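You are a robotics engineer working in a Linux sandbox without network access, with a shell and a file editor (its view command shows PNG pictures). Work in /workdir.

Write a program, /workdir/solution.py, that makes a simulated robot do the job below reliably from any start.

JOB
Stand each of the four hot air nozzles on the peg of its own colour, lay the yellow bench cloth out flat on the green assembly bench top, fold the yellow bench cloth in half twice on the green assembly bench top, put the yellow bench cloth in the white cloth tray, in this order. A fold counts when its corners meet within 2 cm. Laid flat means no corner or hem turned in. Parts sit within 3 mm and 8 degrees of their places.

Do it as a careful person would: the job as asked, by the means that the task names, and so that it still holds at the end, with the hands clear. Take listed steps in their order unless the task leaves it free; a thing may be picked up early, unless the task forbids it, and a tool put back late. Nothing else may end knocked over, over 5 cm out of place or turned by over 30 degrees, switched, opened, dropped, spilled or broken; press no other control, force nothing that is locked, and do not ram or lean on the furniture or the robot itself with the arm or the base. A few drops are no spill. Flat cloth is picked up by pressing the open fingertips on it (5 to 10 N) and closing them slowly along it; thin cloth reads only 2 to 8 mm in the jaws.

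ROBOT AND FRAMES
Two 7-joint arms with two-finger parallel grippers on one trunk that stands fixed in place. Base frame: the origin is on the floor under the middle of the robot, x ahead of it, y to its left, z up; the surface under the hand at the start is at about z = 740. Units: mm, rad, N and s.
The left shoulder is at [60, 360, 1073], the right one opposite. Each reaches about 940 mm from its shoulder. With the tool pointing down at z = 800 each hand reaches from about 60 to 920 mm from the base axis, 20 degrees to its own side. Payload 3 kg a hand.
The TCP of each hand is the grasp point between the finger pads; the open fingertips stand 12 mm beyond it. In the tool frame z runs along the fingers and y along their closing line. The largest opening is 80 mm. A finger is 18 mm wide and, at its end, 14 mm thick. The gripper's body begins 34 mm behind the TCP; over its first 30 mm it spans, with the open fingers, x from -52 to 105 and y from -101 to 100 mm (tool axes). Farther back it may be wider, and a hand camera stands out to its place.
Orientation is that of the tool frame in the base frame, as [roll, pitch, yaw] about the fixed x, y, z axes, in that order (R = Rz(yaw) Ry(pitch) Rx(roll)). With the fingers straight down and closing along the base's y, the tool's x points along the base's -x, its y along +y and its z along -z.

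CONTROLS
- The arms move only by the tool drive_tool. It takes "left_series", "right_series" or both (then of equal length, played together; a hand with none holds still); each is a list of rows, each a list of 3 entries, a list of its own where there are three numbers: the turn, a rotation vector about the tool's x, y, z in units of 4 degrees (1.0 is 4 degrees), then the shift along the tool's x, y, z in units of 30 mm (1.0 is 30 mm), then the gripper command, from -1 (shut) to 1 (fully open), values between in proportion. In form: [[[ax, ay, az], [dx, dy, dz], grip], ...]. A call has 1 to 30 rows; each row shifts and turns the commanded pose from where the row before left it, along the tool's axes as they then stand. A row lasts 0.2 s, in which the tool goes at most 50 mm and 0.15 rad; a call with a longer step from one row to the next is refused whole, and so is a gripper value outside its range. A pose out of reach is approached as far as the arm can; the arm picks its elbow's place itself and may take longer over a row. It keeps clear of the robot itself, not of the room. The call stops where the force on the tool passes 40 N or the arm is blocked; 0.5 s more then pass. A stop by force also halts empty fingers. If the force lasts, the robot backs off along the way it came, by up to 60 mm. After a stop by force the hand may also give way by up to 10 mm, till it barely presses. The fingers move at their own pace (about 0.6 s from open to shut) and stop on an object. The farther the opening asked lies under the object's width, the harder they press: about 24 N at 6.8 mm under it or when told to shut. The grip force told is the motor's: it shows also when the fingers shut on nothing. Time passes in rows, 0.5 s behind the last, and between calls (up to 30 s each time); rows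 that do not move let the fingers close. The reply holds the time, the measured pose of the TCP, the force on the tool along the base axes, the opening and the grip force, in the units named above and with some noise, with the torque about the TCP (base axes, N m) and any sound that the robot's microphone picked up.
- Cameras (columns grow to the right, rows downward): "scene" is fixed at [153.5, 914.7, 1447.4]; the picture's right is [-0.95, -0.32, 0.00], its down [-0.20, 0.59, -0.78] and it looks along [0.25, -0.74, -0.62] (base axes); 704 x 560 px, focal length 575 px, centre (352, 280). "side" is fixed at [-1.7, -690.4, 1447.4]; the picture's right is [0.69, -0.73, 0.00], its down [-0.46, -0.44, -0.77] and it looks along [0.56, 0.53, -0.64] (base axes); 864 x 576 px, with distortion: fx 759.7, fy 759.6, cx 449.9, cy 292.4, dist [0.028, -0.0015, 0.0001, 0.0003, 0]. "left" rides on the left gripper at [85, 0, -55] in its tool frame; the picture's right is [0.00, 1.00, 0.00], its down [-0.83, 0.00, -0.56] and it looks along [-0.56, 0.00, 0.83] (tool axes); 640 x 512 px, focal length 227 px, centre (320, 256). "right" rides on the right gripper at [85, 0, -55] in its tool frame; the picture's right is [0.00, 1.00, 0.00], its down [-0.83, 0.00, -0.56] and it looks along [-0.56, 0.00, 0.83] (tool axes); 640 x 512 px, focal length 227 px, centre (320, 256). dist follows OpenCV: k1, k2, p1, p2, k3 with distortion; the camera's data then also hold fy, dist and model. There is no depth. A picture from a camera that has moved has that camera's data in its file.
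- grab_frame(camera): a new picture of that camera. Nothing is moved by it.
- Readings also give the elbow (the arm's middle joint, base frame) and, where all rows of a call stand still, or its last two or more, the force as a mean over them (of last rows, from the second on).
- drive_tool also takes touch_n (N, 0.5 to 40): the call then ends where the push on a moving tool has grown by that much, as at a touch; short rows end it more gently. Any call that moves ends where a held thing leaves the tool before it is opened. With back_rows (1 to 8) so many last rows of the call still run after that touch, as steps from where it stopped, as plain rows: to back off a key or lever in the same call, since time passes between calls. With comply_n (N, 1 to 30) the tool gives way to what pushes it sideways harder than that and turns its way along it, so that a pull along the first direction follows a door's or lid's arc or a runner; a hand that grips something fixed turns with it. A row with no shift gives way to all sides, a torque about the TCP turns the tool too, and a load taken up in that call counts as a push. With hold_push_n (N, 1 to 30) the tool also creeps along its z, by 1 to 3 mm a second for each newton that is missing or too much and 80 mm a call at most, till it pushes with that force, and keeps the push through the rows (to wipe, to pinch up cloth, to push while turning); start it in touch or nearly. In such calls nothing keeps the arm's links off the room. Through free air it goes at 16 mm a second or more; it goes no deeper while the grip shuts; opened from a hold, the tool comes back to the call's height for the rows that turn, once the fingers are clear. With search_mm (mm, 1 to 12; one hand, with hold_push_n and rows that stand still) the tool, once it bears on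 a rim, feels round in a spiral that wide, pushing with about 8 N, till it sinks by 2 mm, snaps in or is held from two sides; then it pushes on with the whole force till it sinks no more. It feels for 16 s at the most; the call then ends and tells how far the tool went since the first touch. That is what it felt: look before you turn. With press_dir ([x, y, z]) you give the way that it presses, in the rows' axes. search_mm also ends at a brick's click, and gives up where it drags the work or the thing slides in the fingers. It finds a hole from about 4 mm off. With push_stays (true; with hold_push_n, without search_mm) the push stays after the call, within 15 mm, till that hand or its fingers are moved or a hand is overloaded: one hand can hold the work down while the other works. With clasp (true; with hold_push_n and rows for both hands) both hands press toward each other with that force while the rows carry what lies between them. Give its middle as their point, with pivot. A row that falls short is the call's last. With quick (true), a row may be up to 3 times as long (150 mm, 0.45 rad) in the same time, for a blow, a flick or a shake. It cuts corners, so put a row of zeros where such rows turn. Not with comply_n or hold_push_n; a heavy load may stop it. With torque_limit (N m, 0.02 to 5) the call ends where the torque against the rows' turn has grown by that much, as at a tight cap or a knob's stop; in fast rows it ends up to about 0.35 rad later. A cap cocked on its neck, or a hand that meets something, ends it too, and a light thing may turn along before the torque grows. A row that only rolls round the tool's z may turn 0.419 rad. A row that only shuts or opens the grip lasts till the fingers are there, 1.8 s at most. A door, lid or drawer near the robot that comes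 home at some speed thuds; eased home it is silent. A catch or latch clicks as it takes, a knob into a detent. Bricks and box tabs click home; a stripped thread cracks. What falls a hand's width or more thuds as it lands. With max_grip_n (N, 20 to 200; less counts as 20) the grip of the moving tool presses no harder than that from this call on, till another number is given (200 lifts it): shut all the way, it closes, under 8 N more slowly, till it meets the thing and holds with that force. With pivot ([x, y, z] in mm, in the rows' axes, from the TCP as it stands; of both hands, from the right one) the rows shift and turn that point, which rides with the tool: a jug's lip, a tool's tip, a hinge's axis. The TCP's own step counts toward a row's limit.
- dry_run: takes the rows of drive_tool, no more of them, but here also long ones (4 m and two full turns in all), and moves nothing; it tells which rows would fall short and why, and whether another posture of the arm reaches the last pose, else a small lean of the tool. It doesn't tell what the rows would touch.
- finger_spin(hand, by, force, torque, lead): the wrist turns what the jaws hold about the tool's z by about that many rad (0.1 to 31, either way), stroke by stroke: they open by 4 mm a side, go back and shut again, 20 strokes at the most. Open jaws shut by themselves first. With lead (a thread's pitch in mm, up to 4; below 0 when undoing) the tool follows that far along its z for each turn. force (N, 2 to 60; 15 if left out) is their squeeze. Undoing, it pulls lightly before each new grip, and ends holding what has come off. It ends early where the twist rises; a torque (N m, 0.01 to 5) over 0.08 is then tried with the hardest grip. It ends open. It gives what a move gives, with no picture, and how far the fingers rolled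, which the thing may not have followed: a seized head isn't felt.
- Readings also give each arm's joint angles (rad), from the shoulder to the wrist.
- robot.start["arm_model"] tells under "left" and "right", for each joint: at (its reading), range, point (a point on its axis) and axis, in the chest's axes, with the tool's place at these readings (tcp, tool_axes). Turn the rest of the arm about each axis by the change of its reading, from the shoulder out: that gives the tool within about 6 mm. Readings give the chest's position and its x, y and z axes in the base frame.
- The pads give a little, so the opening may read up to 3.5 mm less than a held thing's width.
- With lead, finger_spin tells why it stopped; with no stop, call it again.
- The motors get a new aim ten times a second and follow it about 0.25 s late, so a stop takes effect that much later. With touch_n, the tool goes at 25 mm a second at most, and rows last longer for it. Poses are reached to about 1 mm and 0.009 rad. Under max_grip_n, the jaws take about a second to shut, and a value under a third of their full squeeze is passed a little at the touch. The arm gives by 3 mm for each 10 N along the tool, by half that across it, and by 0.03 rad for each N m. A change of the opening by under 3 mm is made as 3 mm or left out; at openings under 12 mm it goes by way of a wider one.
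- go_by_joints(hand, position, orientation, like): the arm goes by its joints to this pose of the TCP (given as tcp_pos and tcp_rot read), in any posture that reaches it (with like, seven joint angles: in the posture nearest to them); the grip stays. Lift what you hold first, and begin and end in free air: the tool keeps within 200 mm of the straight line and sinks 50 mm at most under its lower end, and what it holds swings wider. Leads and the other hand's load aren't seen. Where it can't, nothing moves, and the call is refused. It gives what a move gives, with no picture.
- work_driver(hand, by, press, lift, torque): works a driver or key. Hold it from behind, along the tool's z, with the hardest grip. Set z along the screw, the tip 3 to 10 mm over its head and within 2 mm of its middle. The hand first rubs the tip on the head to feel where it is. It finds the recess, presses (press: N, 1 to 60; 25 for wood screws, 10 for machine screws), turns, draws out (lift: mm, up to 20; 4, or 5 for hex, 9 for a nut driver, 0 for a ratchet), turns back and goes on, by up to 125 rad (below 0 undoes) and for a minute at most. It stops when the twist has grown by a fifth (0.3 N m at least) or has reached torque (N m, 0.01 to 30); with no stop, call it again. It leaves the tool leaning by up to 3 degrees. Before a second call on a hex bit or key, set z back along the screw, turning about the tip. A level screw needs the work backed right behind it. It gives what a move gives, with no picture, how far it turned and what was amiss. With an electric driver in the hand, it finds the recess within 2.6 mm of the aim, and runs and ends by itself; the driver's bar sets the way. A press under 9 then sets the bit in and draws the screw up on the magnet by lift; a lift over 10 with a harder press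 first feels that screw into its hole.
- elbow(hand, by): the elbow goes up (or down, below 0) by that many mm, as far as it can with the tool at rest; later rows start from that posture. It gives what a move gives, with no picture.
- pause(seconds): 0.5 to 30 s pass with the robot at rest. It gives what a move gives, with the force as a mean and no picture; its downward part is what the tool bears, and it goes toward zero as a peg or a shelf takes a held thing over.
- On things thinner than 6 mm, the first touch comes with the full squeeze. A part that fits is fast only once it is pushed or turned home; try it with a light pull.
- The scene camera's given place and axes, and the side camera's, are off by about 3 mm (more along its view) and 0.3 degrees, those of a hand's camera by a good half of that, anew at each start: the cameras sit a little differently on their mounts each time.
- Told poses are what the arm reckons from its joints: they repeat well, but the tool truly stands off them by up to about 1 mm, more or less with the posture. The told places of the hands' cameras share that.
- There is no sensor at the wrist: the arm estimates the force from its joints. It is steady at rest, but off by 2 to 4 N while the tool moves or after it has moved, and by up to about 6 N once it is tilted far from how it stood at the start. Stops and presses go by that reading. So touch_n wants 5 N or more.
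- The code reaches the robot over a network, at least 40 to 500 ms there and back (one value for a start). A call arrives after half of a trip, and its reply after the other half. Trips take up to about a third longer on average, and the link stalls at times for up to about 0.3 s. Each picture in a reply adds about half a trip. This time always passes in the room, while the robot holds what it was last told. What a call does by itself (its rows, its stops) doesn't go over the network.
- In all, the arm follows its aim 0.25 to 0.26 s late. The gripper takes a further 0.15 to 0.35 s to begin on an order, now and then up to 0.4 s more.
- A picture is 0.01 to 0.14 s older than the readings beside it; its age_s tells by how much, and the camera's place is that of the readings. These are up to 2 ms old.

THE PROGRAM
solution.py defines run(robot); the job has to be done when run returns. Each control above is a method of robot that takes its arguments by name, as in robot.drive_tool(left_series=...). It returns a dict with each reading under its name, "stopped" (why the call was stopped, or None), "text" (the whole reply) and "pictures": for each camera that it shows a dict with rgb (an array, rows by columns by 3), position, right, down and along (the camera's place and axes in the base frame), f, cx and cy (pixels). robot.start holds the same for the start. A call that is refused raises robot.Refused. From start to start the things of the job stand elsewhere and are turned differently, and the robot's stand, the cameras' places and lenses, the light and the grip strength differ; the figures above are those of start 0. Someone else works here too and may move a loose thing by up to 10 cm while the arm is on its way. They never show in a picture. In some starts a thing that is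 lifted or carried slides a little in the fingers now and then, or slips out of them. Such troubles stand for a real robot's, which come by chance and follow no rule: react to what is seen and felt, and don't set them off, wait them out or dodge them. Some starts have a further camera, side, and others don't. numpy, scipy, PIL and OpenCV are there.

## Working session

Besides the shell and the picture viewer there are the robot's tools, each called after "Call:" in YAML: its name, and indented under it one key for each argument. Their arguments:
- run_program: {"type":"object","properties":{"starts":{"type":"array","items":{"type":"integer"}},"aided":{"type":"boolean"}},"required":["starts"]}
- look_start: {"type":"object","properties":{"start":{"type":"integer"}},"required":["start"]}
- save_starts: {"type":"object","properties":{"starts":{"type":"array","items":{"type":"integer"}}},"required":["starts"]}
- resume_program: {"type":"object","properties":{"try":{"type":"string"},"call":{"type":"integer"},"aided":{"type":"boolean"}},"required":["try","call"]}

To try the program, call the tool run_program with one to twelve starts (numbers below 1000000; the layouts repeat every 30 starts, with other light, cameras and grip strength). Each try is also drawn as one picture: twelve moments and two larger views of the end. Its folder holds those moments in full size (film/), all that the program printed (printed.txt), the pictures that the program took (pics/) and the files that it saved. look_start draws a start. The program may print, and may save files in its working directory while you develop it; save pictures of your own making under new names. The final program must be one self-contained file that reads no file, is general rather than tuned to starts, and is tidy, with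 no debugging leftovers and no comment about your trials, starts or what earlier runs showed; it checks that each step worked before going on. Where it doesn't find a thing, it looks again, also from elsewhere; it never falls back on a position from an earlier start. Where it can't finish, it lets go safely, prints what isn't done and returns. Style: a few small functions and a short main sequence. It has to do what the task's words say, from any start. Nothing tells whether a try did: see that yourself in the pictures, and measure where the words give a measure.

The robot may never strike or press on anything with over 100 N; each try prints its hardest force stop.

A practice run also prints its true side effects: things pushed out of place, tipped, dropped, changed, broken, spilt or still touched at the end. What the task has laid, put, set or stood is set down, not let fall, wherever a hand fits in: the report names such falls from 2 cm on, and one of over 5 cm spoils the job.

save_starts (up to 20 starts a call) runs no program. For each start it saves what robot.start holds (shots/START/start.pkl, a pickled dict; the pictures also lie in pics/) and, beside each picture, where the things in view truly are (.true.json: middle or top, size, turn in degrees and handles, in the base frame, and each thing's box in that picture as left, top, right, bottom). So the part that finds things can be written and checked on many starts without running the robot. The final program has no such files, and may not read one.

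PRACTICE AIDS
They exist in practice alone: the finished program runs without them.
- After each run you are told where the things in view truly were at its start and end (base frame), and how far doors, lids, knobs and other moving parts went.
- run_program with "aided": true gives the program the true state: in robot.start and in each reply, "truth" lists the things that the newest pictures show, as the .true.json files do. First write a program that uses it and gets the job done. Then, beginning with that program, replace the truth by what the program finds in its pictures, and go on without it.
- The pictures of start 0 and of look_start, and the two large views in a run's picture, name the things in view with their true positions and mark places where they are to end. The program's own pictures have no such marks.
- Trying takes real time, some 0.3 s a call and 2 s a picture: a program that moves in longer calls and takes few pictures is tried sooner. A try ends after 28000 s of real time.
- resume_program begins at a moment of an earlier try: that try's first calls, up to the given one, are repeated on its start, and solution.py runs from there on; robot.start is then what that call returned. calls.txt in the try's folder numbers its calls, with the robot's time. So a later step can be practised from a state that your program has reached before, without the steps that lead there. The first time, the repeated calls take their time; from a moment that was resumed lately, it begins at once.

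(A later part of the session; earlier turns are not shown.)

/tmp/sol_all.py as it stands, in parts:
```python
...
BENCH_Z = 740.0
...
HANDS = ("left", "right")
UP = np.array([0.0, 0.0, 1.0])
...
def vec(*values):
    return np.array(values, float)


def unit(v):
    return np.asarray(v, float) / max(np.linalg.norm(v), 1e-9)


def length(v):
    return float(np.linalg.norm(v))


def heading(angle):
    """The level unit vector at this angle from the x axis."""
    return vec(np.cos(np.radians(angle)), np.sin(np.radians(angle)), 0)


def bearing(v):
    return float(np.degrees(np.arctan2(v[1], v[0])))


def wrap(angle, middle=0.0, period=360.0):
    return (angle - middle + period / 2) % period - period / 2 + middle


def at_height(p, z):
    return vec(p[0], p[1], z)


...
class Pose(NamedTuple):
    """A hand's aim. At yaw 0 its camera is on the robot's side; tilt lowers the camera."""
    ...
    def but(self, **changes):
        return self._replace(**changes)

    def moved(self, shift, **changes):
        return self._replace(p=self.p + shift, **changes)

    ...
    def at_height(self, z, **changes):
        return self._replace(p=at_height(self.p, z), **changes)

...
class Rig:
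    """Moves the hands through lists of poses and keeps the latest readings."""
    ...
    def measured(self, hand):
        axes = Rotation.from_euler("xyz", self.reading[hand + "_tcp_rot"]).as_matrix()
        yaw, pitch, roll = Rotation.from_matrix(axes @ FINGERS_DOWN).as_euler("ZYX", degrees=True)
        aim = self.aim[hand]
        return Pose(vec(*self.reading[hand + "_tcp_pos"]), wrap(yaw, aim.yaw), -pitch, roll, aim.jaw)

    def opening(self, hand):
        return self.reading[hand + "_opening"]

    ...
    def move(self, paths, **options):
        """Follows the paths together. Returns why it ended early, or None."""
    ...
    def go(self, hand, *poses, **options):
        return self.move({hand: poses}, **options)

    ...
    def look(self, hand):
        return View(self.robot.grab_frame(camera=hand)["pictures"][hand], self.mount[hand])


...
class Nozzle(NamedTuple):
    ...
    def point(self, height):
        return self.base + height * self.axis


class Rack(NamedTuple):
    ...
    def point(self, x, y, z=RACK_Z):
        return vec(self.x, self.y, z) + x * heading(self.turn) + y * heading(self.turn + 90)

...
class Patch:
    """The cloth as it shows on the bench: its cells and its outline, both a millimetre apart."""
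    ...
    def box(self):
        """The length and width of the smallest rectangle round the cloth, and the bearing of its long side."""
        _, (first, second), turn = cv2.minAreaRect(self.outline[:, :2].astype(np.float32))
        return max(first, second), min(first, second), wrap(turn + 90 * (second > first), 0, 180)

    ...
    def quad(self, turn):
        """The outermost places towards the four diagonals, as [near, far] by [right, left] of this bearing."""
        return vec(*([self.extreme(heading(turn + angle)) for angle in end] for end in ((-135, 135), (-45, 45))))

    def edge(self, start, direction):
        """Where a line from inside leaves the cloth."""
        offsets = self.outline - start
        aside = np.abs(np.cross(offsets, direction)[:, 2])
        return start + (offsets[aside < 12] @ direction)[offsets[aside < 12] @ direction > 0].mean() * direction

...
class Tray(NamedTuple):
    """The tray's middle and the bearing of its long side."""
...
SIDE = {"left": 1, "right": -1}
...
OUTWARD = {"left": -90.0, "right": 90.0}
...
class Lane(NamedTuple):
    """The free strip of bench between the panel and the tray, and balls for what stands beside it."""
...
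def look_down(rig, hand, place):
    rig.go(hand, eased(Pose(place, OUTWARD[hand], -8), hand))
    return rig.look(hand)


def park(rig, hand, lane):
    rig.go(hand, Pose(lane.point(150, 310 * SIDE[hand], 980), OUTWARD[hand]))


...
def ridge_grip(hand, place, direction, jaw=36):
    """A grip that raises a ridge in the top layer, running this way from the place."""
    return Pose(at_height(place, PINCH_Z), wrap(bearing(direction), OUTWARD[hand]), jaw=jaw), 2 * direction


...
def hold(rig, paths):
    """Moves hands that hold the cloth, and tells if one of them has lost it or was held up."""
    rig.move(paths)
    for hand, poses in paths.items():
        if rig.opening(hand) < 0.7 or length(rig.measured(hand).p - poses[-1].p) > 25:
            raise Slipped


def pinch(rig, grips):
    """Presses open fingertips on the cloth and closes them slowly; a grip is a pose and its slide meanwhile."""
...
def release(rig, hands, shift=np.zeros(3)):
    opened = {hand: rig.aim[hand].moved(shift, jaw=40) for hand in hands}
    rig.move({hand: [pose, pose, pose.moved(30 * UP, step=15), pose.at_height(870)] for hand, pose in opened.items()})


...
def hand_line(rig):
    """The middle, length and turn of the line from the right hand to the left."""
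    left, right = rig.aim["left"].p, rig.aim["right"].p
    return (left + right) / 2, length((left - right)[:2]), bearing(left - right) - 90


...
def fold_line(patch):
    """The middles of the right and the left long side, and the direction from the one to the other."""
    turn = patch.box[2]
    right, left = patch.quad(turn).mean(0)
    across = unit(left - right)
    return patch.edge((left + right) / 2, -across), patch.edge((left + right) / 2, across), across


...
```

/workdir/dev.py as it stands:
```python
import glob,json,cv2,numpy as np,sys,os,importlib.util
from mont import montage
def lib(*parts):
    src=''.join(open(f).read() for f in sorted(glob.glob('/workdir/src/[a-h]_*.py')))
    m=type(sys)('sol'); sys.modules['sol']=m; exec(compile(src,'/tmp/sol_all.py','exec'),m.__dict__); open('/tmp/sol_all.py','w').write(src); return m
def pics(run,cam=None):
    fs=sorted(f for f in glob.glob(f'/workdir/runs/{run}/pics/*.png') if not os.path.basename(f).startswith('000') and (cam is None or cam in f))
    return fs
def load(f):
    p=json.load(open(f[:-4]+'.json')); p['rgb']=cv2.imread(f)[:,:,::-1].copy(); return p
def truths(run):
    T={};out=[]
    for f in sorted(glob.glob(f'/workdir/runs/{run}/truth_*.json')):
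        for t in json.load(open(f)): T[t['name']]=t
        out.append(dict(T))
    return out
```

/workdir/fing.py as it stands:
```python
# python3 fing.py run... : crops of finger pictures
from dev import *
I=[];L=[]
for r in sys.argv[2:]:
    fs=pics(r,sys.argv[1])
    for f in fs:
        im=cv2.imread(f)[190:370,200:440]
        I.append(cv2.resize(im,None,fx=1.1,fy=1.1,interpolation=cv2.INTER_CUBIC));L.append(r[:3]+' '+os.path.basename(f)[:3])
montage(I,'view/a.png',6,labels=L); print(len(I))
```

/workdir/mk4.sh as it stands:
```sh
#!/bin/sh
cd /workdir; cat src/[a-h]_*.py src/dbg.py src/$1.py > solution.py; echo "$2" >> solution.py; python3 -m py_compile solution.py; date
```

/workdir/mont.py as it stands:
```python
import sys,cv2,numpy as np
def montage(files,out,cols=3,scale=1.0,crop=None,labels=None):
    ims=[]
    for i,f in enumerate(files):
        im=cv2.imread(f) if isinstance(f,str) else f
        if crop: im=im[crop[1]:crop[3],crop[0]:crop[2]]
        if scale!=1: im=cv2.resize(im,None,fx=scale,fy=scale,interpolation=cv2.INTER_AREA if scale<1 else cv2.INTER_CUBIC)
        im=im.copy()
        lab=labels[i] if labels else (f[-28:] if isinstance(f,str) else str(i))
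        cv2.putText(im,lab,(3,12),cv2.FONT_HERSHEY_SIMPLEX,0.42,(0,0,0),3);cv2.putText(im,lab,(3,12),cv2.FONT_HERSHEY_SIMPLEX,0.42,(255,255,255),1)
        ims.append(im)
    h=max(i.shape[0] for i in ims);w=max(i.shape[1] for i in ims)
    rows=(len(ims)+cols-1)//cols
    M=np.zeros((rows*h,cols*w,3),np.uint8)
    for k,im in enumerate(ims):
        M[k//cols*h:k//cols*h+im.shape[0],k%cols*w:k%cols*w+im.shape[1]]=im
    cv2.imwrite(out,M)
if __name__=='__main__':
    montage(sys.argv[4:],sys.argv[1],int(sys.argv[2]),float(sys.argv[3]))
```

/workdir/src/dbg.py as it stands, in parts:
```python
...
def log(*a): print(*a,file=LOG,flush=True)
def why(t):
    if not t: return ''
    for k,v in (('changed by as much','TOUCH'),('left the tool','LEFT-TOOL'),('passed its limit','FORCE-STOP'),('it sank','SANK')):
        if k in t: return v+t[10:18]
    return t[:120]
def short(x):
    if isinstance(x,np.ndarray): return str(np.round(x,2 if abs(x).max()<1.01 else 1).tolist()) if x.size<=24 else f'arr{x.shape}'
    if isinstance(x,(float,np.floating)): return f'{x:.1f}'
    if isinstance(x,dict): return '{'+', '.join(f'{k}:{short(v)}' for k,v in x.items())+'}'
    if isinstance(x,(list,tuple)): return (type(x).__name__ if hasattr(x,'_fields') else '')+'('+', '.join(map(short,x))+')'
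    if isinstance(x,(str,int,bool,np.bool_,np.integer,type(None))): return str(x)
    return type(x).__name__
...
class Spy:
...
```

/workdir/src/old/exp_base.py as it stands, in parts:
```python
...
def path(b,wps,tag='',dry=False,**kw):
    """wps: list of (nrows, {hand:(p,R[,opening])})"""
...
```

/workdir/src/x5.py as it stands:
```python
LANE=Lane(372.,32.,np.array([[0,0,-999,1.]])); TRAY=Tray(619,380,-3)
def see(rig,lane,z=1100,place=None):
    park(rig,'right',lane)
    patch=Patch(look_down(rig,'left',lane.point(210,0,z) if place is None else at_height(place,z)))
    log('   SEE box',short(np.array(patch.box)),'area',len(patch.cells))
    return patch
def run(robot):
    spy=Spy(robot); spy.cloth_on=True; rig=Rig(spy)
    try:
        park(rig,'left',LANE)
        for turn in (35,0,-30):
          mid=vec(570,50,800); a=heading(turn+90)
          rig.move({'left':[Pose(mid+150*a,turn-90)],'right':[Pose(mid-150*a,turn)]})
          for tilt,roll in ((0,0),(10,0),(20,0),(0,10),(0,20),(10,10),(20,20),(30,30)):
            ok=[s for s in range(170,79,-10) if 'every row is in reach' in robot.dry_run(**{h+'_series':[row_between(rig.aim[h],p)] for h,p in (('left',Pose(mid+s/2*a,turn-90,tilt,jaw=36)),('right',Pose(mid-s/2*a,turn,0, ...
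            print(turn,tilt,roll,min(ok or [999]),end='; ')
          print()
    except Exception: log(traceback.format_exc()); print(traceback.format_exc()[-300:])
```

Call:
resume_program:
  try: "017_start1"
  call: 116

```text
start 1: the program ran to its end; ended at 370 s after 244 calls; force stops 0; side effects: none; picture: runs/021_start1/film.png
truly, at the start (base frame, mm): fine nozzle middle [445.0, -275.0, 769.0], turned -131.0 degrees; small nozzle middle [525.0, -153.0, 751.0], turned 10.0 degrees; medium nozzle middle [432.0, -446.0, 751.0], turned 22.0 degrees; wide nozzle middle [495.0, -309.0, 769.0], turned 55.0 degrees; yellow bench cloth middle [530.0, 33.0, 761.0], its own corners [[588.0, 73.0, 741.0], [611.0, -3.0, 754.0], [488.0, -30.0, 763.0], [553.0, 161.0, 741.0]], 18% lying open; green assembly bench top top [700.0, 60.0, 740.0], turned -90.0 degrees; white cloth tray top [619.0, 380.0, 744.0], turned 87.0 degrees; nozzle rack middle [585.0, -300.0, 760.0], turned -90.0 degrees; nozzle panel middle [535.0, -300.0, 744.0], turned -90.0 degrees; cloth tray middle [619.0, 380.0, 755.0], turned -93.0 degrees
truly, at the end (base frame, mm): fine nozzle middle [445.0, -275.0, 769.0], turned -131.0 degrees; small nozzle middle [515.0, -153.0, 751.0], turned 27.0 degrees; medium nozzle middle [432.0, -446.0, 751.0], turned 22.0 degrees; wide nozzle middle [495.0, -309.0, 769.0], turned 55.0 degrees; yellow bench cloth middle [574.0, 45.0, 742.0], its own corners [[755.0, 51.0, 741.0], [512.0, -118.0, 745.0], [509.0, -125.0, 747.0], [751.0, 45.0, 741.0]], 51% lying open; green assembly bench top top [700.0, 60.0, 740.0], turned -90.0 degrees; white cloth tray top [619.0, 380.0, 744.0], turned 87.0 degrees; cloth tray middle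 [619.0, 380.0, 755.0], turned -93.0 degrees; nozzle panel middle [535.0, -300.0, 744.0], turned -90.0 degrees; nozzle rack middle [585.0, -300.0, 760.0], turned -90.0 degrees
35 0 0 100; 35 10 0 80; 35 20 0 80; 35 0 10 100; 35 0 20 80; 35 10 10 80; 35 20 20 80; 35 30 30 80; 
0 0 0 80; 0 10 0 80; 0 20 0 80; 0 0 10 80; 0 0 20 80; 0 10 10 80; 0 20 20 80; 0 30 30 80; 
-30 0 0 80; -30 10 0 80; -30 20 0 80; -30 0 10 80; -30 0 20 80; -30 10 10 80; -30 20 20 80; -30 30 30 80;
```

```bash
cd /workdir && python3 - <<'EOF'
s=open('src/x5.py').read()
i=s.index("        for turn in (35,0,-30):"); j=s.index("    except Exception")
s=s[:i]+'''        for turn in (35,-20):
          mid=vec(570,50,830); a=heading(turn+90)
          for tilt,roll in ((0,0),(15,0),(0,15),(15,15)):
            P=lambda s,st=45:{'left':[Pose(mid+s/2*a,turn-90,tilt,jaw=36,step=st)],'right':[Pose(mid-s/2*a,turn,0,roll,jaw=0,step=st)]}
            rig.move(P(200))
            r=rig.move(P(90,4),touch_n=6)
            print(turn,tilt,roll,round(length(rig.measured('left').p-rig.measured('right').p)),why(r)[:20],end='; ')
          rig.move(P(200))
          print()
'''+s[j:]
open('src/x5.py','w').write(s)
EOF
./mk4.sh x5 ""
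```

```text
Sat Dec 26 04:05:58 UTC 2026
```

Call:
resume_program:
  try: "017_start1"
  call: 116

```text
start 1: the program ran to its end; ended at 345 s after 19 calls; force stops 0; side effects: none; picture: runs/022_start1/film.png
truly, at the start (base frame, mm): fine nozzle middle [445.0, -275.0, 769.0], turned -131.0 degrees; small nozzle middle [525.0, -153.0, 751.0], turned 10.0 degrees; medium nozzle middle [432.0, -446.0, 751.0], turned 22.0 degrees; wide nozzle middle [495.0, -309.0, 769.0], turned 55.0 degrees; yellow bench cloth middle [530.0, 33.0, 761.0], its own corners [[588.0, 73.0, 741.0], [611.0, -3.0, 754.0], [488.0, -30.0, 763.0], [553.0, 161.0, 741.0]], 18% lying open; green assembly bench top top [700.0, 60.0, 740.0], turned -90.0 degrees; white cloth tray top [619.0, 380.0, 744.0], turned 87.0 degrees; nozzle rack middle [585.0, -300.0, 760.0], turned -90.0 degrees; nozzle panel middle [535.0, -300.0, 744.0], turned -90.0 degrees; cloth tray middle [619.0, 380.0, 755.0], turned -93.0 degrees
truly, at the end (base frame, mm): fine nozzle middle [445.0, -275.0, 769.0], turned -131.0 degrees; small nozzle middle [515.0, -153.0, 751.0], turned 27.0 degrees; medium nozzle middle [432.0, -446.0, 751.0], turned 22.0 degrees; wide nozzle middle [495.0, -309.0, 769.0], turned 55.0 degrees; yellow bench cloth middle [574.0, 45.0, 742.0], its own corners [[755.0, 51.0, 741.0], [512.0, -118.0, 745.0], [509.0, -125.0, 747.0], [751.0, 45.0, 741.0]], 51% lying open; green assembly bench top top [700.0, 60.0, 740.0], turned -90.0 degrees; white cloth tray top [619.0, 380.0, 744.0], turned 87.0 degrees; cloth tray middle [619.0, 380.0, 755.0], turned -93.0 degrees; nozzle panel middle [535.0, -300.0, 744.0], turned -90.0 degrees; nozzle rack middle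 [585.0, -300.0, 760.0], turned -90.0 degrees
35 0 0 154 TOUCH row 8 (; 35 15 0 140 TOUCH row 10 ; 35 0 15 138 TOUCH row 10 ; 35 15 15 122 TOUCH row 12 ; 
-20 0 0 155 TOUCH row 8 (; -20 15 0 140 TOUCH row 10 ; -20 0 15 138 TOUCH row 10 ; -20 15 15 122 TOUCH row 12 ;
```

```bash
cd /workdir && cat > src/x5.py <<'EOF'
LANE=Lane(372.,32.,np.array([[0,0,-999,1.]])); TRAY=Tray(619,380,-3)
def see(rig,lane,z=1100,place=None):
    park(rig,'right',lane)
    patch=Patch(look_down(rig,'left',lane.point(210,0,z) if place is None else at_height(place,z)))
    log('   SEE box',short(np.array(patch.box)),'area',len(patch.cells))
    return patch
def deep_grip(hand, edge, inward, jaw):
    yaw = wrap(bearing(inward) - 90, OUTWARD[hand] / 3, 180)
    return Pose(at_height(edge + (jaw/2-8) * inward, 750), yaw, roll=2 * inward @ heading(yaw + 90), jaw=jaw), (jaw/2-2) * inward
def line(rig,stations,span,leans,step=30):
    middle,_,turn=hand_line(rig); paths={h:[] for h in HANDS}
    for end,end_turn in stations:
        pieces = int(np.ceil(max(abs(end_turn - turn) / 20, length(end - middle) / 160, 1)))
        for share in np.arange(1, pieces + 1) / pieces:
            place, angle = middle + share * (end - middle), turn + share * (end_turn - turn)
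            for hand in HANDS:
                y,t,r=leans[hand]
                paths[hand].append(Pose(place + SIDE[hand] * span / 2 * heading(angle + 90), angle + y,t,r, jaw=0, step=step))
        middle, turn = end, end_turn
    hold(rig,paths)
def run(robot):
    spy=Spy(robot); spy.cloth_on=True; rig=Rig(spy); lane=LANE
    try:
        patch=Patch(rig.look('left'))
        right,left,across=fold_line(patch)
        park(rig,'left',lane)
        pinch(rig,{'right':deep_grip('right',right,across,JAW)})
        rig.go('right',rig.aim['right'].but(roll=25).at_height(772))
        pinch(rig,{'left':ridge_grip('left',left-14*across,-across)})
        middle,span,first=hand_line(rig); print('span',span,rig.opening('left'),rig.opening('right'))
        leans={'left':(-90,10,0),'right':(0,0,20)}
        end=lane.point(290,50); turn=20; hang=150; ahead=heading(turn); top=BENCH_Z+hang+30
        line(rig,[(at_height(middle, top), first)],span+4,leans)
        rig.look('right');rig.look('left');rig.look('scene') if 0 else 0
        robot.grab_frame(camera='scene'); robot.grab_frame(camera='side') if 'side' in robot.start['pictures'] else 0
        line(rig,[(at_height(end, top) - (hang + 75) * ahead, turn),(at_height(end, 780) - 60 * ahead, turn), (at_height(end, 768), turn)],span+4,leans)
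        rig.look('right')
        opened={h:rig.aim[h].moved(SIDE[h]*12*heading(turn+90),jaw=40) for h in HANDS}
        rig.move({h:[p,p,p.moved(30*UP,step=15),p.at_height(870).moved(SIDE[h]*30*heading(turn+90))] for h,p in opened.items()})
        see(rig,lane,950,end-70*ahead)
    except Exception: log(traceback.format_exc()); print(traceback.format_exc()[-300:])
EOF
./mk4.sh x5 "JAW=68"
```

```text
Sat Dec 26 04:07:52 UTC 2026
```

Call:
resume_program:
  try: "017_start1"
  call: 116
  aided: true

```text
start 1: the program ran to its end; ended at 342 s after 21 calls; force stops 0; side effects: none; picture: runs/023_start1/film.png
truly, at the start (base frame, mm): fine nozzle middle [445.0, -275.0, 769.0], turned -131.0 degrees; small nozzle middle [525.0, -153.0, 751.0], turned 10.0 degrees; medium nozzle middle [432.0, -446.0, 751.0], turned 22.0 degrees; wide nozzle middle [495.0, -309.0, 769.0], turned 55.0 degrees; yellow bench cloth middle [530.0, 33.0, 761.0], its own corners [[588.0, 73.0, 741.0], [611.0, -3.0, 754.0], [488.0, -30.0, 763.0], [553.0, 161.0, 741.0]], 18% lying open; green assembly bench top top [700.0, 60.0, 740.0], turned -90.0 degrees; white cloth tray top [619.0, 380.0, 744.0], turned 87.0 degrees; nozzle rack middle [585.0, -300.0, 760.0], turned -90.0 degrees; nozzle panel middle [535.0, -300.0, 744.0], turned -90.0 degrees; cloth tray middle [619.0, 380.0, 755.0], turned -93.0 degrees
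truly, at the end (base frame, mm): fine nozzle middle [445.0, -275.0, 769.0], turned -131.0 degrees; small nozzle middle [515.0, -153.0, 751.0], turned 27.0 degrees; medium nozzle middle [432.0, -446.0, 751.0], turned 22.0 degrees; wide nozzle middle [495.0, -309.0, 769.0], turned 55.0 degrees; yellow bench cloth middle [622.0, 52.0, 746.0], its own corners [[628.0, -64.0, 749.0], [576.0, -70.0, 743.0], [573.0, -72.0, 745.0], [654.0, -57.0, 746.0]], 29% lying open; green assembly bench top top [700.0, 60.0, 740.0], turned -90.0 degrees; white cloth tray top [619.0, 380.0, 744.0], turned 87.0 degrees; nozzle rack middle [585.0, -300.0, 760.0], turned -90.0 degrees; nozzle panel middle [535.0, -300.0, 744.0], turned -90.0 degrees; cloth tray middle [619.0, 380.0, 755.0], turned -93.0 degrees
span 137.05863460359257 2.1 3.6
```

```bash
cd /workdir && cat > allp.py <<'EOF'
# python3 allp.py scale cols run[:first:last]... : raw pictures
from dev import *
I=[];L=[];sc=float(sys.argv[1])
for a in sys.argv[3:]:
    r,*x=a.split(':')
    for f in pics(r)[slice(*[int(t) if t else None for t in x]) if x else slice(None)]:
        im=cv2.imread(f); I.append(cv2.resize(im,(int(640*sc),int(512*sc)),interpolation=cv2.INTER_AREA));L.append(r[:3]+' '+os.path.basename(f)[:-4])
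montage(I,'view/a.png',int(sys.argv[2]),labels=L); print(len(I))
EOF
cut -c8-170 runs/023_start1/log.txt | tail -22;  python3 allp.py 0.8 3 023_start1:2:
```

```text
#1 pic left cloth [[755, 51, 741], [512, -118, 745], [509, -125, 747], [751, 45, 741]] 0.51
#2 t=305.0 drive  |l [522.3, 341.7, 980.2] F[3.3, -1.2, -0.7] o79.8 
#3 t=308.5 drive  |r [616.4, -22.3, 785.0] F[1.0, 0.3, 0.6] o68.1 
#4 t=310.6 drive  |r [616.3, -21.6, 753.5] F[-0.9, -1.3, 8.1] o68.1 
#5 t=314.1 drive  |r [600.4, 4.5, 754.1] F[2.5, -2.1, 8.2] o3.6 
#6 t=315.2 drive  |r [598.0, 4.4, 773.7] F[1.5, 1.6, -0.3] o3.6 
#7 t=316.7 drive  |r [598.4, 4.4, 771.8] F[1.2, 2.1, 1.1] o3.6 
#8 t=319.3 drive  |l [519.4, 119.6, 784.8] F[1.9, -1.5, -1.7] o36.6 
#9 t=321.4 drive  |l [519.2, 119.5, 754.3] F[-1.3, -0.2, 5.8] o36.3 
#10 t=325.3 drive  |l [521.2, 118.5, 754.6] F[3.5, 1.4, 7.5] o8.4 
#11 t=326.9 drive  |l [521.0, 118.3, 776.1] F[3.1, -2.6, -1.9] o2.1 
#12 t=328.7 drive  |l [520.0, 120.5, 920.4] F[1.4, -0.4, -0.9] o2.1 |r [598.9, 3.2, 919.7] F[1.5, 1.5, 0.4] o3.6 
#13 pic right cloth [[632, -35, 801], [612, -31, 815], [615, -37, 820], [634, -30, 811]] 0.14
#14 pic left cloth [[639, -31, 800], [608, -43, 815], [611, -46, 820], [640, -27, 810]] 0.14
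#15 t=333.7 drive  |l [637.3, 147.6, 768.7] F[1.7, -0.3, -0.3] o2.1 |r [685.2, 14.2, 766.9] F[1.4, 1.3, 0.4] o3.6 
#16 pic right cloth [[624, -63, 749], [578, -70, 742], [578, -75, 744], [655, -47, 753]] 0.27
#17 t=336.0 drive  |l [623.1, 187.5, 870.4] F[2.2, -2.7, -1.7] o39.9 |r [700.6, -25.7, 868.3] F[0.3, 1.8, -0.7] o39.6 
#18 t=339.0 drive  |r [521.5, -279.8, 980.2] F[1.1, 0.3, 0.4] o79.5 
#19 t=341.3 drive  |l [595.7, 58.4, 950.1] F[3.4, -0.1, -2.9] o79.8 
#20 pic left cloth [[628, -64, 749], [576, -70, 743], [573, -72, 745], [654, -57, 746]] 0.29
box [222.8, 185.0, -69.7] area 35924
5
```

View /workdir/view/a.png

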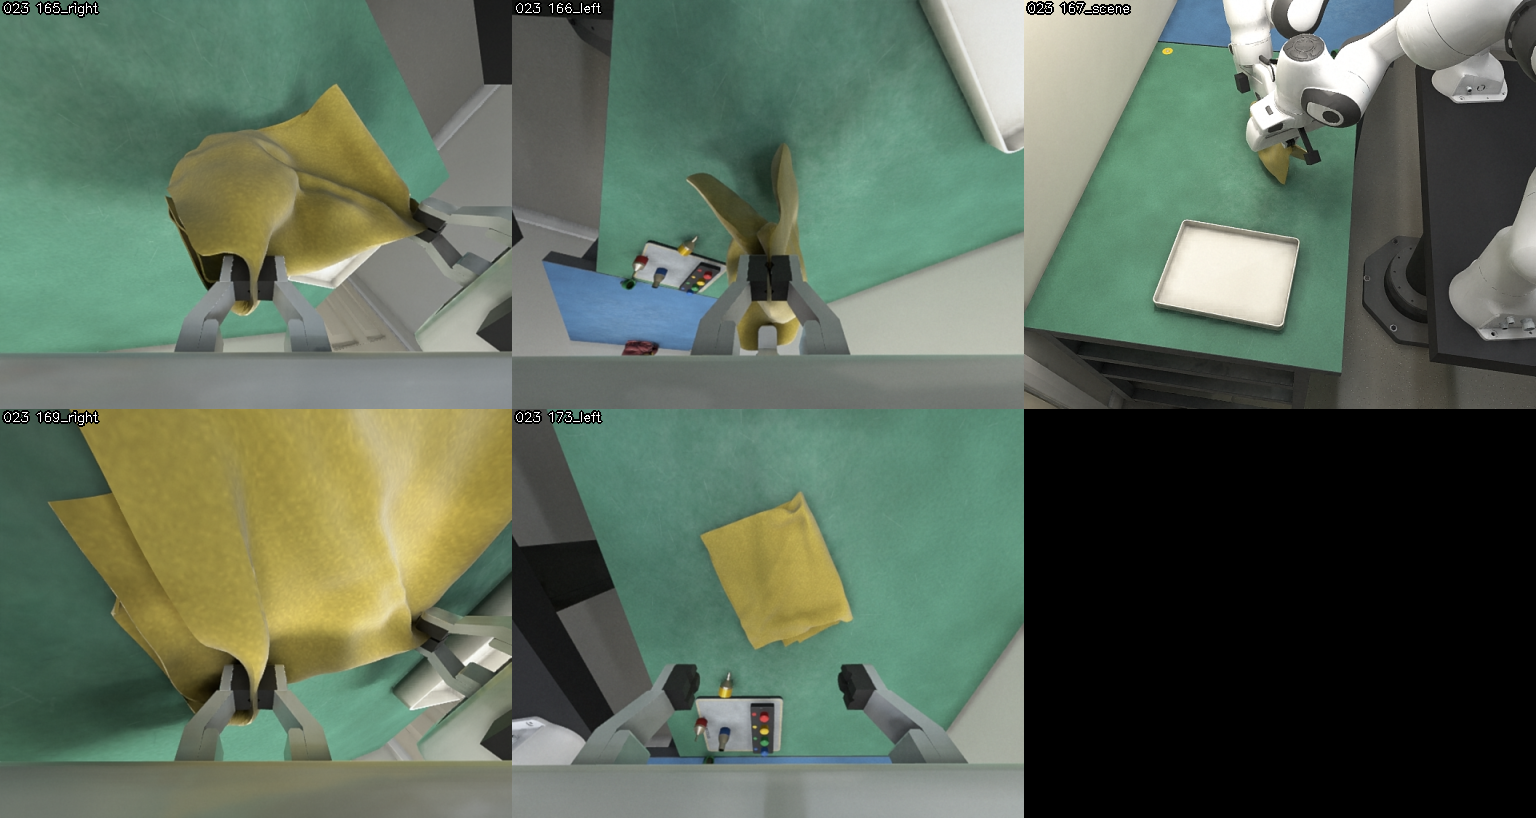

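```bash
cd /workdir && cat > src/x4.py <<'EOF'
LANE=Lane(372.,32.,np.array([[0,0,-999,1.]])); TRAY=Tray(619,380,-3)
def trial(rig,hand,grip,slide,lift=60):
    jaw=grip.jaw
    rig.go(hand,grip.at_height(860),grip.at_height(785))
    rig.go(hand,grip.but(step=8),touch_n=25)
    rig.look(hand)
    base=rig.aim[hand]
    for part in ([*np.linspace(jaw,13,9)[1:5]],[*np.linspace(jaw,13,9)[5:],0,0]):
        rig.go(hand,*[base.moved(slide*(1-j/jaw),jaw=j) for j in part])
        rig.look(hand)
    rig.go(hand,rig.aim[hand].moved(lift*UP,step=10)); rig.look(hand)
    print('open',rig.opening(hand),SPY.truth['yellow bench cloth']['own_corners'])
    rig.go(hand,rig.aim[hand].at_height(758,step=13).moved(-slide))
    release(rig,[hand])
def run(robot):
    spy=Spy(robot); spy.cloth_on=True; rig=Rig(spy)
    try:
        patch=Patch(rig.look('left'))
        park(rig,'left',LANE); turn=patch.box[2]; q=patch.quad(turn)
        for end,kind,a,b,jaw,roll in CFG:
            u=heading(turn)*(1-2*end); v=heading(turn+90)
            c=min(patch.corners,key=lambda c:length(c.apex-q[end,0])).apex
            if length(c-q[end,0])>12: c=q[end,0]
            if kind=='sym':
                d=unit(u+v); trial(rig,'right',Pose(at_height(c+a*d,750),wrap(bearing(d),90),jaw=jaw),b*d)
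            else:
                inward,along={'side':(u,v),'open':(v,u),'diag':(unit(u+v),0*u)}[kind]
                yaw=wrap(bearing(inward)-90,60,180)
                trial(rig,'right',Pose(at_height(c+(a-jaw/2)*inward+b*along,750),yaw,roll=roll*inward@heading(yaw+90),jaw=jaw),(jaw/2-2)*inward)
    except Exception: log(traceback.format_exc()); print(traceback.format_exc()[-300:])
EOF
./mk4.sh x4 "CFG=[(1,'sym',26,3,80,0),(0,'sym',20,6,70,0)]"
```

```text
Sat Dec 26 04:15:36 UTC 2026
```

Call:
resume_program:
  try: "017_start1"
  call: 116
  aided: true

```text
start 1: the program ran to its end; ended at 340 s after 24 calls; force stops 4, the hardest at 40 N; side effects: none; picture: runs/024_start1/film.png
truly, at the start (base frame, mm): fine nozzle middle [445.0, -275.0, 769.0], turned -131.0 degrees; small nozzle middle [525.0, -153.0, 751.0], turned 10.0 degrees; medium nozzle middle [432.0, -446.0, 751.0], turned 22.0 degrees; wide nozzle middle [495.0, -309.0, 769.0], turned 55.0 degrees; yellow bench cloth middle [530.0, 33.0, 761.0], its own corners [[588.0, 73.0, 741.0], [611.0, -3.0, 754.0], [488.0, -30.0, 763.0], [553.0, 161.0, 741.0]], 18% lying open; green assembly bench top top [700.0, 60.0, 740.0], turned -90.0 degrees; white cloth tray top [619.0, 380.0, 744.0], turned 87.0 degrees; nozzle rack middle [585.0, -300.0, 760.0], turned -90.0 degrees; nozzle panel middle [535.0, -300.0, 744.0], turned -90.0 degrees; cloth tray middle [619.0, 380.0, 755.0], turned -93.0 degrees
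truly, at the end (base frame, mm): fine nozzle middle [445.0, -275.0, 769.0], turned -131.0 degrees; small nozzle middle [515.0, -153.0, 751.0], turned 27.0 degrees; medium nozzle middle [432.0, -446.0, 751.0], turned 22.0 degrees; wide nozzle middle [495.0, -309.0, 769.0], turned 55.0 degrees; yellow bench cloth middle [574.0, 45.0, 743.0], its own corners [[753.0, 52.0, 741.0], [510.0, -116.0, 744.0], [506.0, -116.0, 744.0], [749.0, 42.0, 741.0]], 50% lying open; green assembly bench top top [700.0, 60.0, 740.0], turned -90.0 degrees; white cloth tray top [619.0, 380.0, 744.0], turned 87.0 degrees; nozzle panel middle [535.0, -300.0, 744.0], turned -90.0 degrees; nozzle rack middle [585.0, -300.0, 760.0], turned -90.0 degrees; cloth tray middle [619.0, 380.0, 755.0], turned -93.0 degrees
open 0.0 [[752.0, 52.0, 741.0], [512.0, -118.0, 745.0], [509.0, -125.0, 747.0], [749.0, 46.0, 741.0]]
open 2.4 [[753.0, 52.0, 741.0], [509.0, -115.0, 746.0], [508.0, -111.0, 801.0], [749.0, 41.0, 741.0]]
```

```bash
cd /workdir && ./mk4.sh x4 "CFG=[(1,'side',45,16,54,2.5),(0,'side',36,16,46,3)]"
```

```text
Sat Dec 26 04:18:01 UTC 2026
```

Call:
resume_program:
  try: "017_start1"
  call: 116
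  aided: true

```text
start 1: the program ran to its end; ended at 338 s after 24 calls; force stops 0; side effects: none; picture: runs/025_start1/film.png
truly, at the start (base frame, mm): fine nozzle middle [445.0, -275.0, 769.0], turned -131.0 degrees; small nozzle middle [525.0, -153.0, 751.0], turned 10.0 degrees; medium nozzle middle [432.0, -446.0, 751.0], turned 22.0 degrees; wide nozzle middle [495.0, -309.0, 769.0], turned 55.0 degrees; yellow bench cloth middle [530.0, 33.0, 761.0], its own corners [[588.0, 73.0, 741.0], [611.0, -3.0, 754.0], [488.0, -30.0, 763.0], [553.0, 161.0, 741.0]], 18% lying open; green assembly bench top top [700.0, 60.0, 740.0], turned -90.0 degrees; white cloth tray top [619.0, 380.0, 744.0], turned 87.0 degrees; nozzle rack middle [585.0, -300.0, 760.0], turned -90.0 degrees; nozzle panel middle [535.0, -300.0, 744.0], turned -90.0 degrees; cloth tray middle [619.0, 380.0, 755.0], turned -93.0 degrees
truly, at the end (base frame, mm): fine nozzle middle [445.0, -275.0, 769.0], turned -131.0 degrees; small nozzle middle [515.0, -153.0, 751.0], turned 27.0 degrees; medium nozzle middle [432.0, -446.0, 751.0], turned 22.0 degrees; wide nozzle middle [495.0, -309.0, 769.0], turned 55.0 degrees; yellow bench cloth middle [581.0, 37.0, 745.0], its own corners [[754.0, 54.0, 744.0], [520.0, -117.0, 745.0], [510.0, -130.0, 741.0], [743.0, 30.0, 741.0]], 48% lying open; green assembly bench top top [700.0, 60.0, 740.0], turned -90.0 degrees; white cloth tray top [619.0, 380.0, 744.0], turned 87.0 degrees; nozzle panel middle [535.0, -300.0, 744.0], turned -90.0 degrees; nozzle rack middle [585.0, -300.0, 760.0], turned -90.0 degrees; cloth tray middle [619.0, 380.0, 755.0], turned -93.0 degrees
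open 4.2 [[718.0, 29.0, 796.0], [518.0, -118.0, 744.0], [516.0, -124.0, 746.0], [719.0, 28.0, 800.0]]
open 1.2 [[755.0, 55.0, 741.0], [520.0, -114.0, 747.0], [518.0, -120.0, 782.0], [749.0, 42.0, 741.0]]
```

```bash
cd /workdir; sed -i 's/,6,labels/,int(os.environ.get("C",6)),labels/' fing.py; C=4 python3 fing.py right 024_start1 025_start1
```

```text
16
```

View /workdir/view/a.png

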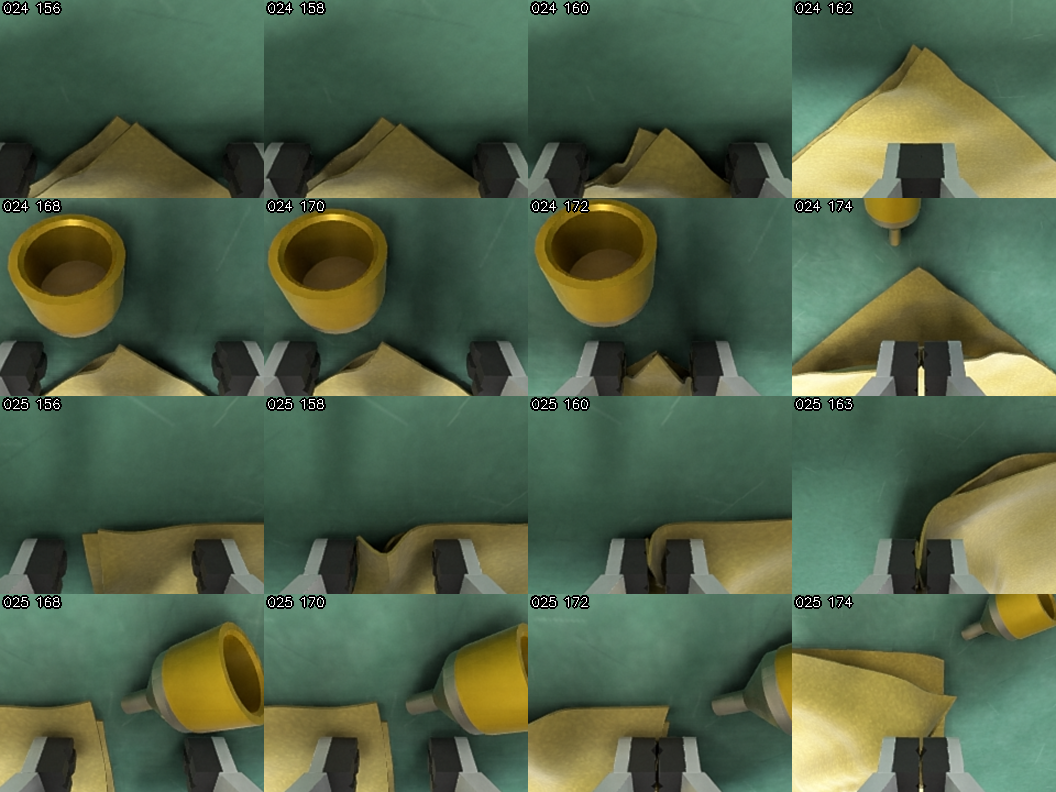

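```bash
cd /workdir && grep -v pic runs/024_start1/log.txt | cut -c8-140 | head -9
```

```text
#2 t=305.0 drive  |l [522.3, 341.7, 980.2] F[3.3, -1.2, -0.7] o79.8 
#3 t=309.2 drive  |r [732.6, 50.0, 784.9] F[0.1, 1.0, 0.5] o80.1 
#4 t=311.3 drive  |r [732.8, 50.7, 752.3] F[0.0, 0.4, 4.2] o79.8 
#6 t=313.2 drive FORCE-STOP row 2 ( |r [733.0, 50.2, 752.3] F[-0.8, 0.0, 1.0] o68.4 
#8 t=314.8 drive FORCE-STOP row 2 ( |r [731.5, 51.0, 752.3] F[0.6, -0.1, 0.5] o32.4 
#10 t=317.1 drive  |r [731.3, 50.4, 812.1] F[1.5, 0.3, 0.2] o0.0 
#12 t=319.4 drive  |r [734.6, 50.3, 758.0] F[2.0, 1.1, 0.0] o0.0 
#13 t=322.1 drive  |r [734.3, 49.5, 870.1] F[1.6, 1.6, 0.8] o39.9 
#14 t=326.4 drive  |r [506.5, -111.9, 783.9] F[1.4, 1.0, -0.3] o71.1 
```

```bash
cd /workdir && cat > src/x5.py <<'EOF'
LANE=Lane(372.,32.,np.array([[0,0,-999,1.]])); TRAY=Tray(619,380,-3)
def see(rig,lane,z=1100,place=None):
    park(rig,'right',lane)
    patch=Patch(look_down(rig,'left',lane.point(210,0,z) if place is None else at_height(place,z)))
    log('   SEE box',short(np.array(patch.box)),'area',len(patch.cells)); print('box',short(np.array(patch.box)))
    return patch
def deep_grip(hand, edge, inward, depth, yaw):
    yaw = wrap(bearing(inward) - 90, yaw, 180); jaw=depth+10
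    return Pose(at_height(edge + (depth-jaw/2) * inward, 750), yaw, roll=2 * inward @ heading(yaw + 90), jaw=jaw), (jaw/2-2) * inward
def run(robot):
    spy=Spy(robot); spy.cloth_on=True; rig=Rig(spy); lane=LANE
    try:
        patch=Patch(rig.look('left'))
        turn=patch.box[2]; q=patch.quad(turn); inward=(1-2*END)*heading(turn)
        grips={};goal={}
        for hand,i in (('right',0),('left',1)):
            inside=patch.middle+(q[:,i].mean(0)-patch.middle)*(1-18/105)
            grips[hand]=deep_grip(hand,patch.edge(inside,-inward),inward,DEPTH,OUTWARD[hand]+turn)
            goal[hand]=patch.edge(inside,inward)-(DEPTH+SHORT)*inward
        pinch(rig,grips)
        rig.look('right')
        paths={}
        for hand in HANDS:
            a=rig.aim[hand].but(roll=0,step=20); b=at_height(goal[hand],764); r=length((b-a.p)[:2])/2; mid=at_height((a.p+b)/2,756)
            paths[hand]=[a.but(p=mid+r*np.cos(t)*-inward+0.9*r*np.sin(t)*UP) for t in np.radians([35,65,95,125,155])]+[a.but(p=b)]
        hold(rig,paths)
        rig.look('right')
        rig.move({h:[rig.aim[h].moved(38*inward,jaw=80,step=8)] for h in HANDS})
        rig.look('right')
        rig.move({h:[rig.aim[h].moved(40*UP+10*inward,step=15),rig.aim[h].at_height(870)] for h in HANDS})
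        see(rig,lane,950,patch.middle+75*inward)
    except Exception: log(traceback.format_exc()); print(traceback.format_exc()[-300:])
EOF
./mk4.sh x5 "END=1;DEPTH=58;SHORT=3"
```

```text
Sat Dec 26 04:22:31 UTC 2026
```

Call:
resume_program:
  try: "017_start1"
  call: 116
  aided: true

```text
start 1: the program ran to its end; ended at 325 s after 14 calls; force stops 0; side effects: none; picture: runs/026_start1/film.png
truly, at the start (base frame, mm): fine nozzle middle [445.0, -275.0, 769.0], turned -131.0 degrees; small nozzle middle [525.0, -153.0, 751.0], turned 10.0 degrees; medium nozzle middle [432.0, -446.0, 751.0], turned 22.0 degrees; wide nozzle middle [495.0, -309.0, 769.0], turned 55.0 degrees; yellow bench cloth middle [530.0, 33.0, 761.0], its own corners [[588.0, 73.0, 741.0], [611.0, -3.0, 754.0], [488.0, -30.0, 763.0], [553.0, 161.0, 741.0]], 18% lying open; green assembly bench top top [700.0, 60.0, 740.0], turned -90.0 degrees; white cloth tray top [619.0, 380.0, 744.0], turned 87.0 degrees; nozzle rack middle [585.0, -300.0, 760.0], turned -90.0 degrees; nozzle panel middle [535.0, -300.0, 744.0], turned -90.0 degrees; cloth tray middle [619.0, 380.0, 755.0], turned -93.0 degrees
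truly, at the end (base frame, mm): fine nozzle middle [445.0, -275.0, 769.0], turned -131.0 degrees; small nozzle middle [515.0, -153.0, 751.0], turned 27.0 degrees; medium nozzle middle [432.0, -446.0, 751.0], turned 22.0 degrees; wide nozzle middle [495.0, -309.0, 769.0], turned 55.0 degrees; yellow bench cloth middle [515.0, 0.0, 746.0], its own corners [[506.0, -114.0, 757.0], [518.0, -116.0, 744.0], [521.0, -124.0, 747.0], [498.0, -119.0, 757.0]], 26% lying open; green assembly bench top top [700.0, 60.0, 740.0], turned -90.0 degrees; white cloth tray top [619.0, 380.0, 744.0], turned 87.0 degrees; nozzle rack middle [585.0, -300.0, 760.0], turned -90.0 degrees; nozzle panel middle [535.0, -300.0, 744.0], turned -90.0 degrees; cloth tray middle [619.0, 380.0, 755.0], turned -93.0 degrees
box [221.2, 161.5, -58.7]
```

```bash
cd /workdir && cut -c8-170 runs/026_start1/log.txt | tail -22;  python3 allp.py 0.6 4 026_start1:2:
```

```text
#1 pic left cloth [[755, 51, 741], [512, -118, 745], [509, -125, 747], [751, 45, 741]] 0.51
#2 t=306.4 drive  |l [628.5, 188.7, 785.2] F[2.5, -2.5, -2.7] o67.8 |r [726.4, 47.9, 784.7] F[1.1, 1.6, 2.2] o68.1 
#3 t=308.5 drive  |l [628.2, 187.9, 753.5] F[-1.4, -3.3, 5.8] o67.2 |r [727.0, 48.7, 753.6] F[-0.9, 0.5, 7.1] o68.1 
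#4 t=311.4 drive  |l [604.0, 170.6, 753.8] F[4.5, 0.9, 6.3] o6.6 |r [700.3, 32.0, 754.6] F[1.0, 2.2, 8.7] o4.5 
#5 t=312.6 drive  |l [601.7, 169.5, 773.8] F[3.0, -0.1, -1.4] o6.0 |r [699.6, 29.3, 773.3] F[-0.1, 0.8, -0.3] o3.9 
#6 pic right cloth [[708, 19, 760], [520, -114, 744], [523, -123, 745], [718, 34, 794]] 0.43
#7 t=316.9 drive  |l [448.7, 63.6, 763.8] F[2.7, -0.8, -0.5] o6.0 |r [542.9, -79.0, 764.7] F[1.9, 2.0, 2.4] o3.9 
#8 pic right cloth [[551, -89, 751], [519, -115, 745], [522, -123, 747], [560, -74, 785]] 0.25
#9 t=319.0 drive  |l [417.7, 42.4, 764.2] F[2.7, -1.1, -4.1] o79.5 |r [511.4, -101.4, 763.7] F[2.3, 0.9, -0.8] o79.8 
#10 pic right cloth [[506, -114, 757], [518, -116, 744], [521, -124, 747], [498, -119, 757]] 0.26
#11 t=321.1 drive  |l [417.6, 43.1, 869.8] F[1.7, 0.0, -3.0] o79.5 |r [511.2, -101.0, 869.6] F[1.8, 1.2, 0.2] o79.8 
#12 t=322.9 drive  |r [521.8, -278.7, 980.4] F[1.8, 1.3, 1.1] o79.8 
#13 t=324.8 drive  |l [510.3, 1.3, 950.0] F[4.5, -0.8, -0.1] o79.5 
#14 pic left cloth [[506, -114, 757], [518, -116, 744], [521, -124, 747], [498, -119, 757]] 0.26
box [221.2, 161.5, -58.7] area 33372
4
```

View /workdir/view/a.png

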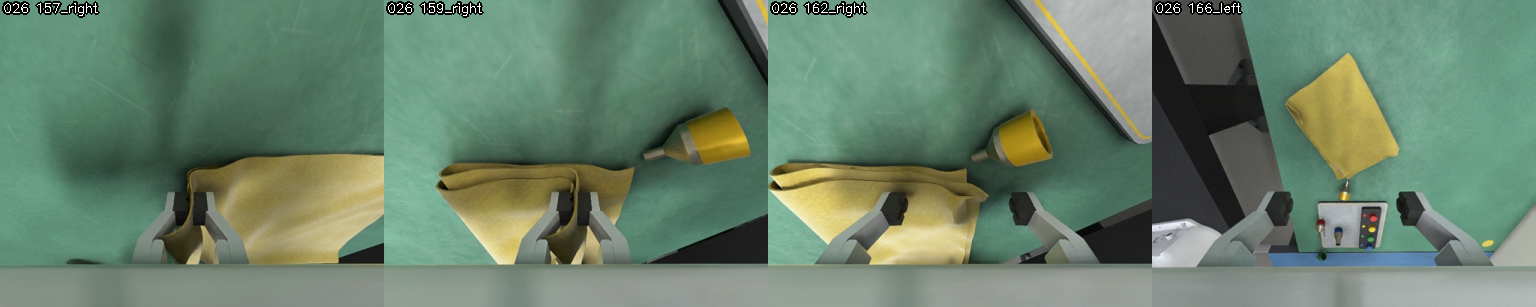

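```bash
cd /workdir && python3 - <<'EOF'
s=open('src/x5.py').read()
s=s.replace("        rig.look('right')\n        paths={}","        paths={}").replace("        hold(rig,paths)\n        rig.look('right')\n","        hold(rig,paths)\n").replace("for h in HANDS})\n        rig.look('right')\n","for h in HANDS})\n")
s=s.replace("        see(rig,lane,950,patch.middle+75*inward)\n","""        patch=see(rig,lane,950,patch.middle+75*inward); spread4()
        tray=TRAY
        ahead = heading(wrap(patch.box[2] + 90, bearing(-inward), 180))
        edge=patch.edge(patch.middle, ahead)
        grip = deep_grip("left", edge, -ahead, SD, -30) if SD else ridge_grip('left',edge-16*ahead,-ahead,40)
        pinch(rig, {"left": grip})
        into = heading(tray.turn + 90)
        held = Pose(rig.aim["left"].p, grip[0].yaw + wrap(bearing(into) - bearing(ahead)), jaw=0, step=25)
        middle = vec(tray.x, tray.y, 0)
        hold(rig, {"left": [rig.aim["left"].at_height(PATH[0][1], step=25), *(held.but(p=middle + way * into + z * UP) for way, z in PATH[:1])]})
        rig.look('left'); robot.grab_frame(camera='scene'); spread4()
        hold(rig, {"left": [*(held.but(p=middle + way * into + z * UP) for way, z in PATH[1:])]})
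        rig.look('left'); spread4()
        rig.go('left',rig.aim['left'].moved(14*into*bool(SD),jaw=44,step=5))
        rig.go('left',rig.aim['left'].moved(40*UP,step=15),rig.aim['left'].at_height(870))
        see(rig,lane,950,middle); spread4()
""")
s=s.replace("def run(robot):","""def spread4():
    c=np.array(SPY.truth['yellow bench cloth']['own_corners']); d=c[:,None]-c
    print('meet',np.linalg.norm(d,axis=-1).max().round(),np.linalg.norm(d[...,:2],axis=-1).max().round(),(c-c[1]).astype(int).tolist())
def run(robot):""")
open('src/x5.py','w').write(s)
EOF
./mk4.sh x5 "END=1;DEPTH=58;SHORT=15;SD=34;PATH=((-130, 915), (-60, 860), (25, 795), (50, 770))"
```

```text
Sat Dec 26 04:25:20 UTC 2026
```

Call:
resume_program:
  try: "017_start1"
  call: 116
  aided: true

```text
start 1: the program ran to its end; ended at 349 s after 25 calls; force stops 0; side effects: none; picture: runs/027_start1/film.png
truly, at the start (base frame, mm): fine nozzle middle [445.0, -275.0, 769.0], turned -131.0 degrees; small nozzle middle [525.0, -153.0, 751.0], turned 10.0 degrees; medium nozzle middle [432.0, -446.0, 751.0], turned 22.0 degrees; wide nozzle middle [495.0, -309.0, 769.0], turned 55.0 degrees; yellow bench cloth middle [530.0, 33.0, 761.0], its own corners [[588.0, 73.0, 741.0], [611.0, -3.0, 754.0], [488.0, -30.0, 763.0], [553.0, 161.0, 741.0]], 18% lying open; green assembly bench top top [700.0, 60.0, 740.0], turned -90.0 degrees; white cloth tray top [619.0, 380.0, 744.0], turned 87.0 degrees; nozzle rack middle [585.0, -300.0, 760.0], turned -90.0 degrees; nozzle panel middle [535.0, -300.0, 744.0], turned -90.0 degrees; cloth tray middle [619.0, 380.0, 755.0], turned -93.0 degrees
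truly, at the end (base frame, mm): fine nozzle middle [445.0, -275.0, 769.0], turned -131.0 degrees; small nozzle middle [515.0, -153.0, 751.0], turned 27.0 degrees; medium nozzle middle [432.0, -446.0, 751.0], turned 22.0 degrees; wide nozzle middle [495.0, -309.0, 769.0], turned 55.0 degrees; yellow bench cloth middle [617.0, 355.0, 753.0], its own corners [[720.0, 316.0, 750.0], [665.0, 280.0, 745.0], [687.0, 267.0, 779.0], [676.0, 298.0, 784.0]], 25% lying open; green assembly bench top top [700.0, 60.0, 740.0], turned -90.0 degrees; white cloth tray top [619.0, 380.0, 744.0], turned 87.0 degrees; cloth tray middle [619.0, 380.0, 755.0], turned -93.0 degrees; nozzle rack middle [585.0, -300.0, 760.0], turned -90.0 degrees; nozzle panel middle [535.0, -300.0, 744.0], turned -90.0 degrees
box [219.2, 158.0, -56.4]
meet 29.0 22.0 [[5, 8, 10], [0, 0, 0], [-3, -8, 3], [4, 13, 21]]
meet 55.0 53.0 [[12, -14, 28], [0, 0, 0], [23, -41, -1], [21, -49, 13]]
meet 65.0 65.0 [[53, 37, 5], [0, 0, 0], [22, -12, 35], [10, 20, 39]]
box [218.0, 195.4, -12.4]
meet 66.0 66.0 [[55, 36, 5], [0, 0, 0], [22, -13, 34], [11, 18, 39]]
```

```bash
cd /workdir && ./mk4.sh x5 "END=1;DEPTH=58;SHORT=15;SD=0;PATH=((-170, 800), (-90, 805), (25, 795), (62, 770))"
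```

```text
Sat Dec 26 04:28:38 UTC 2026
```

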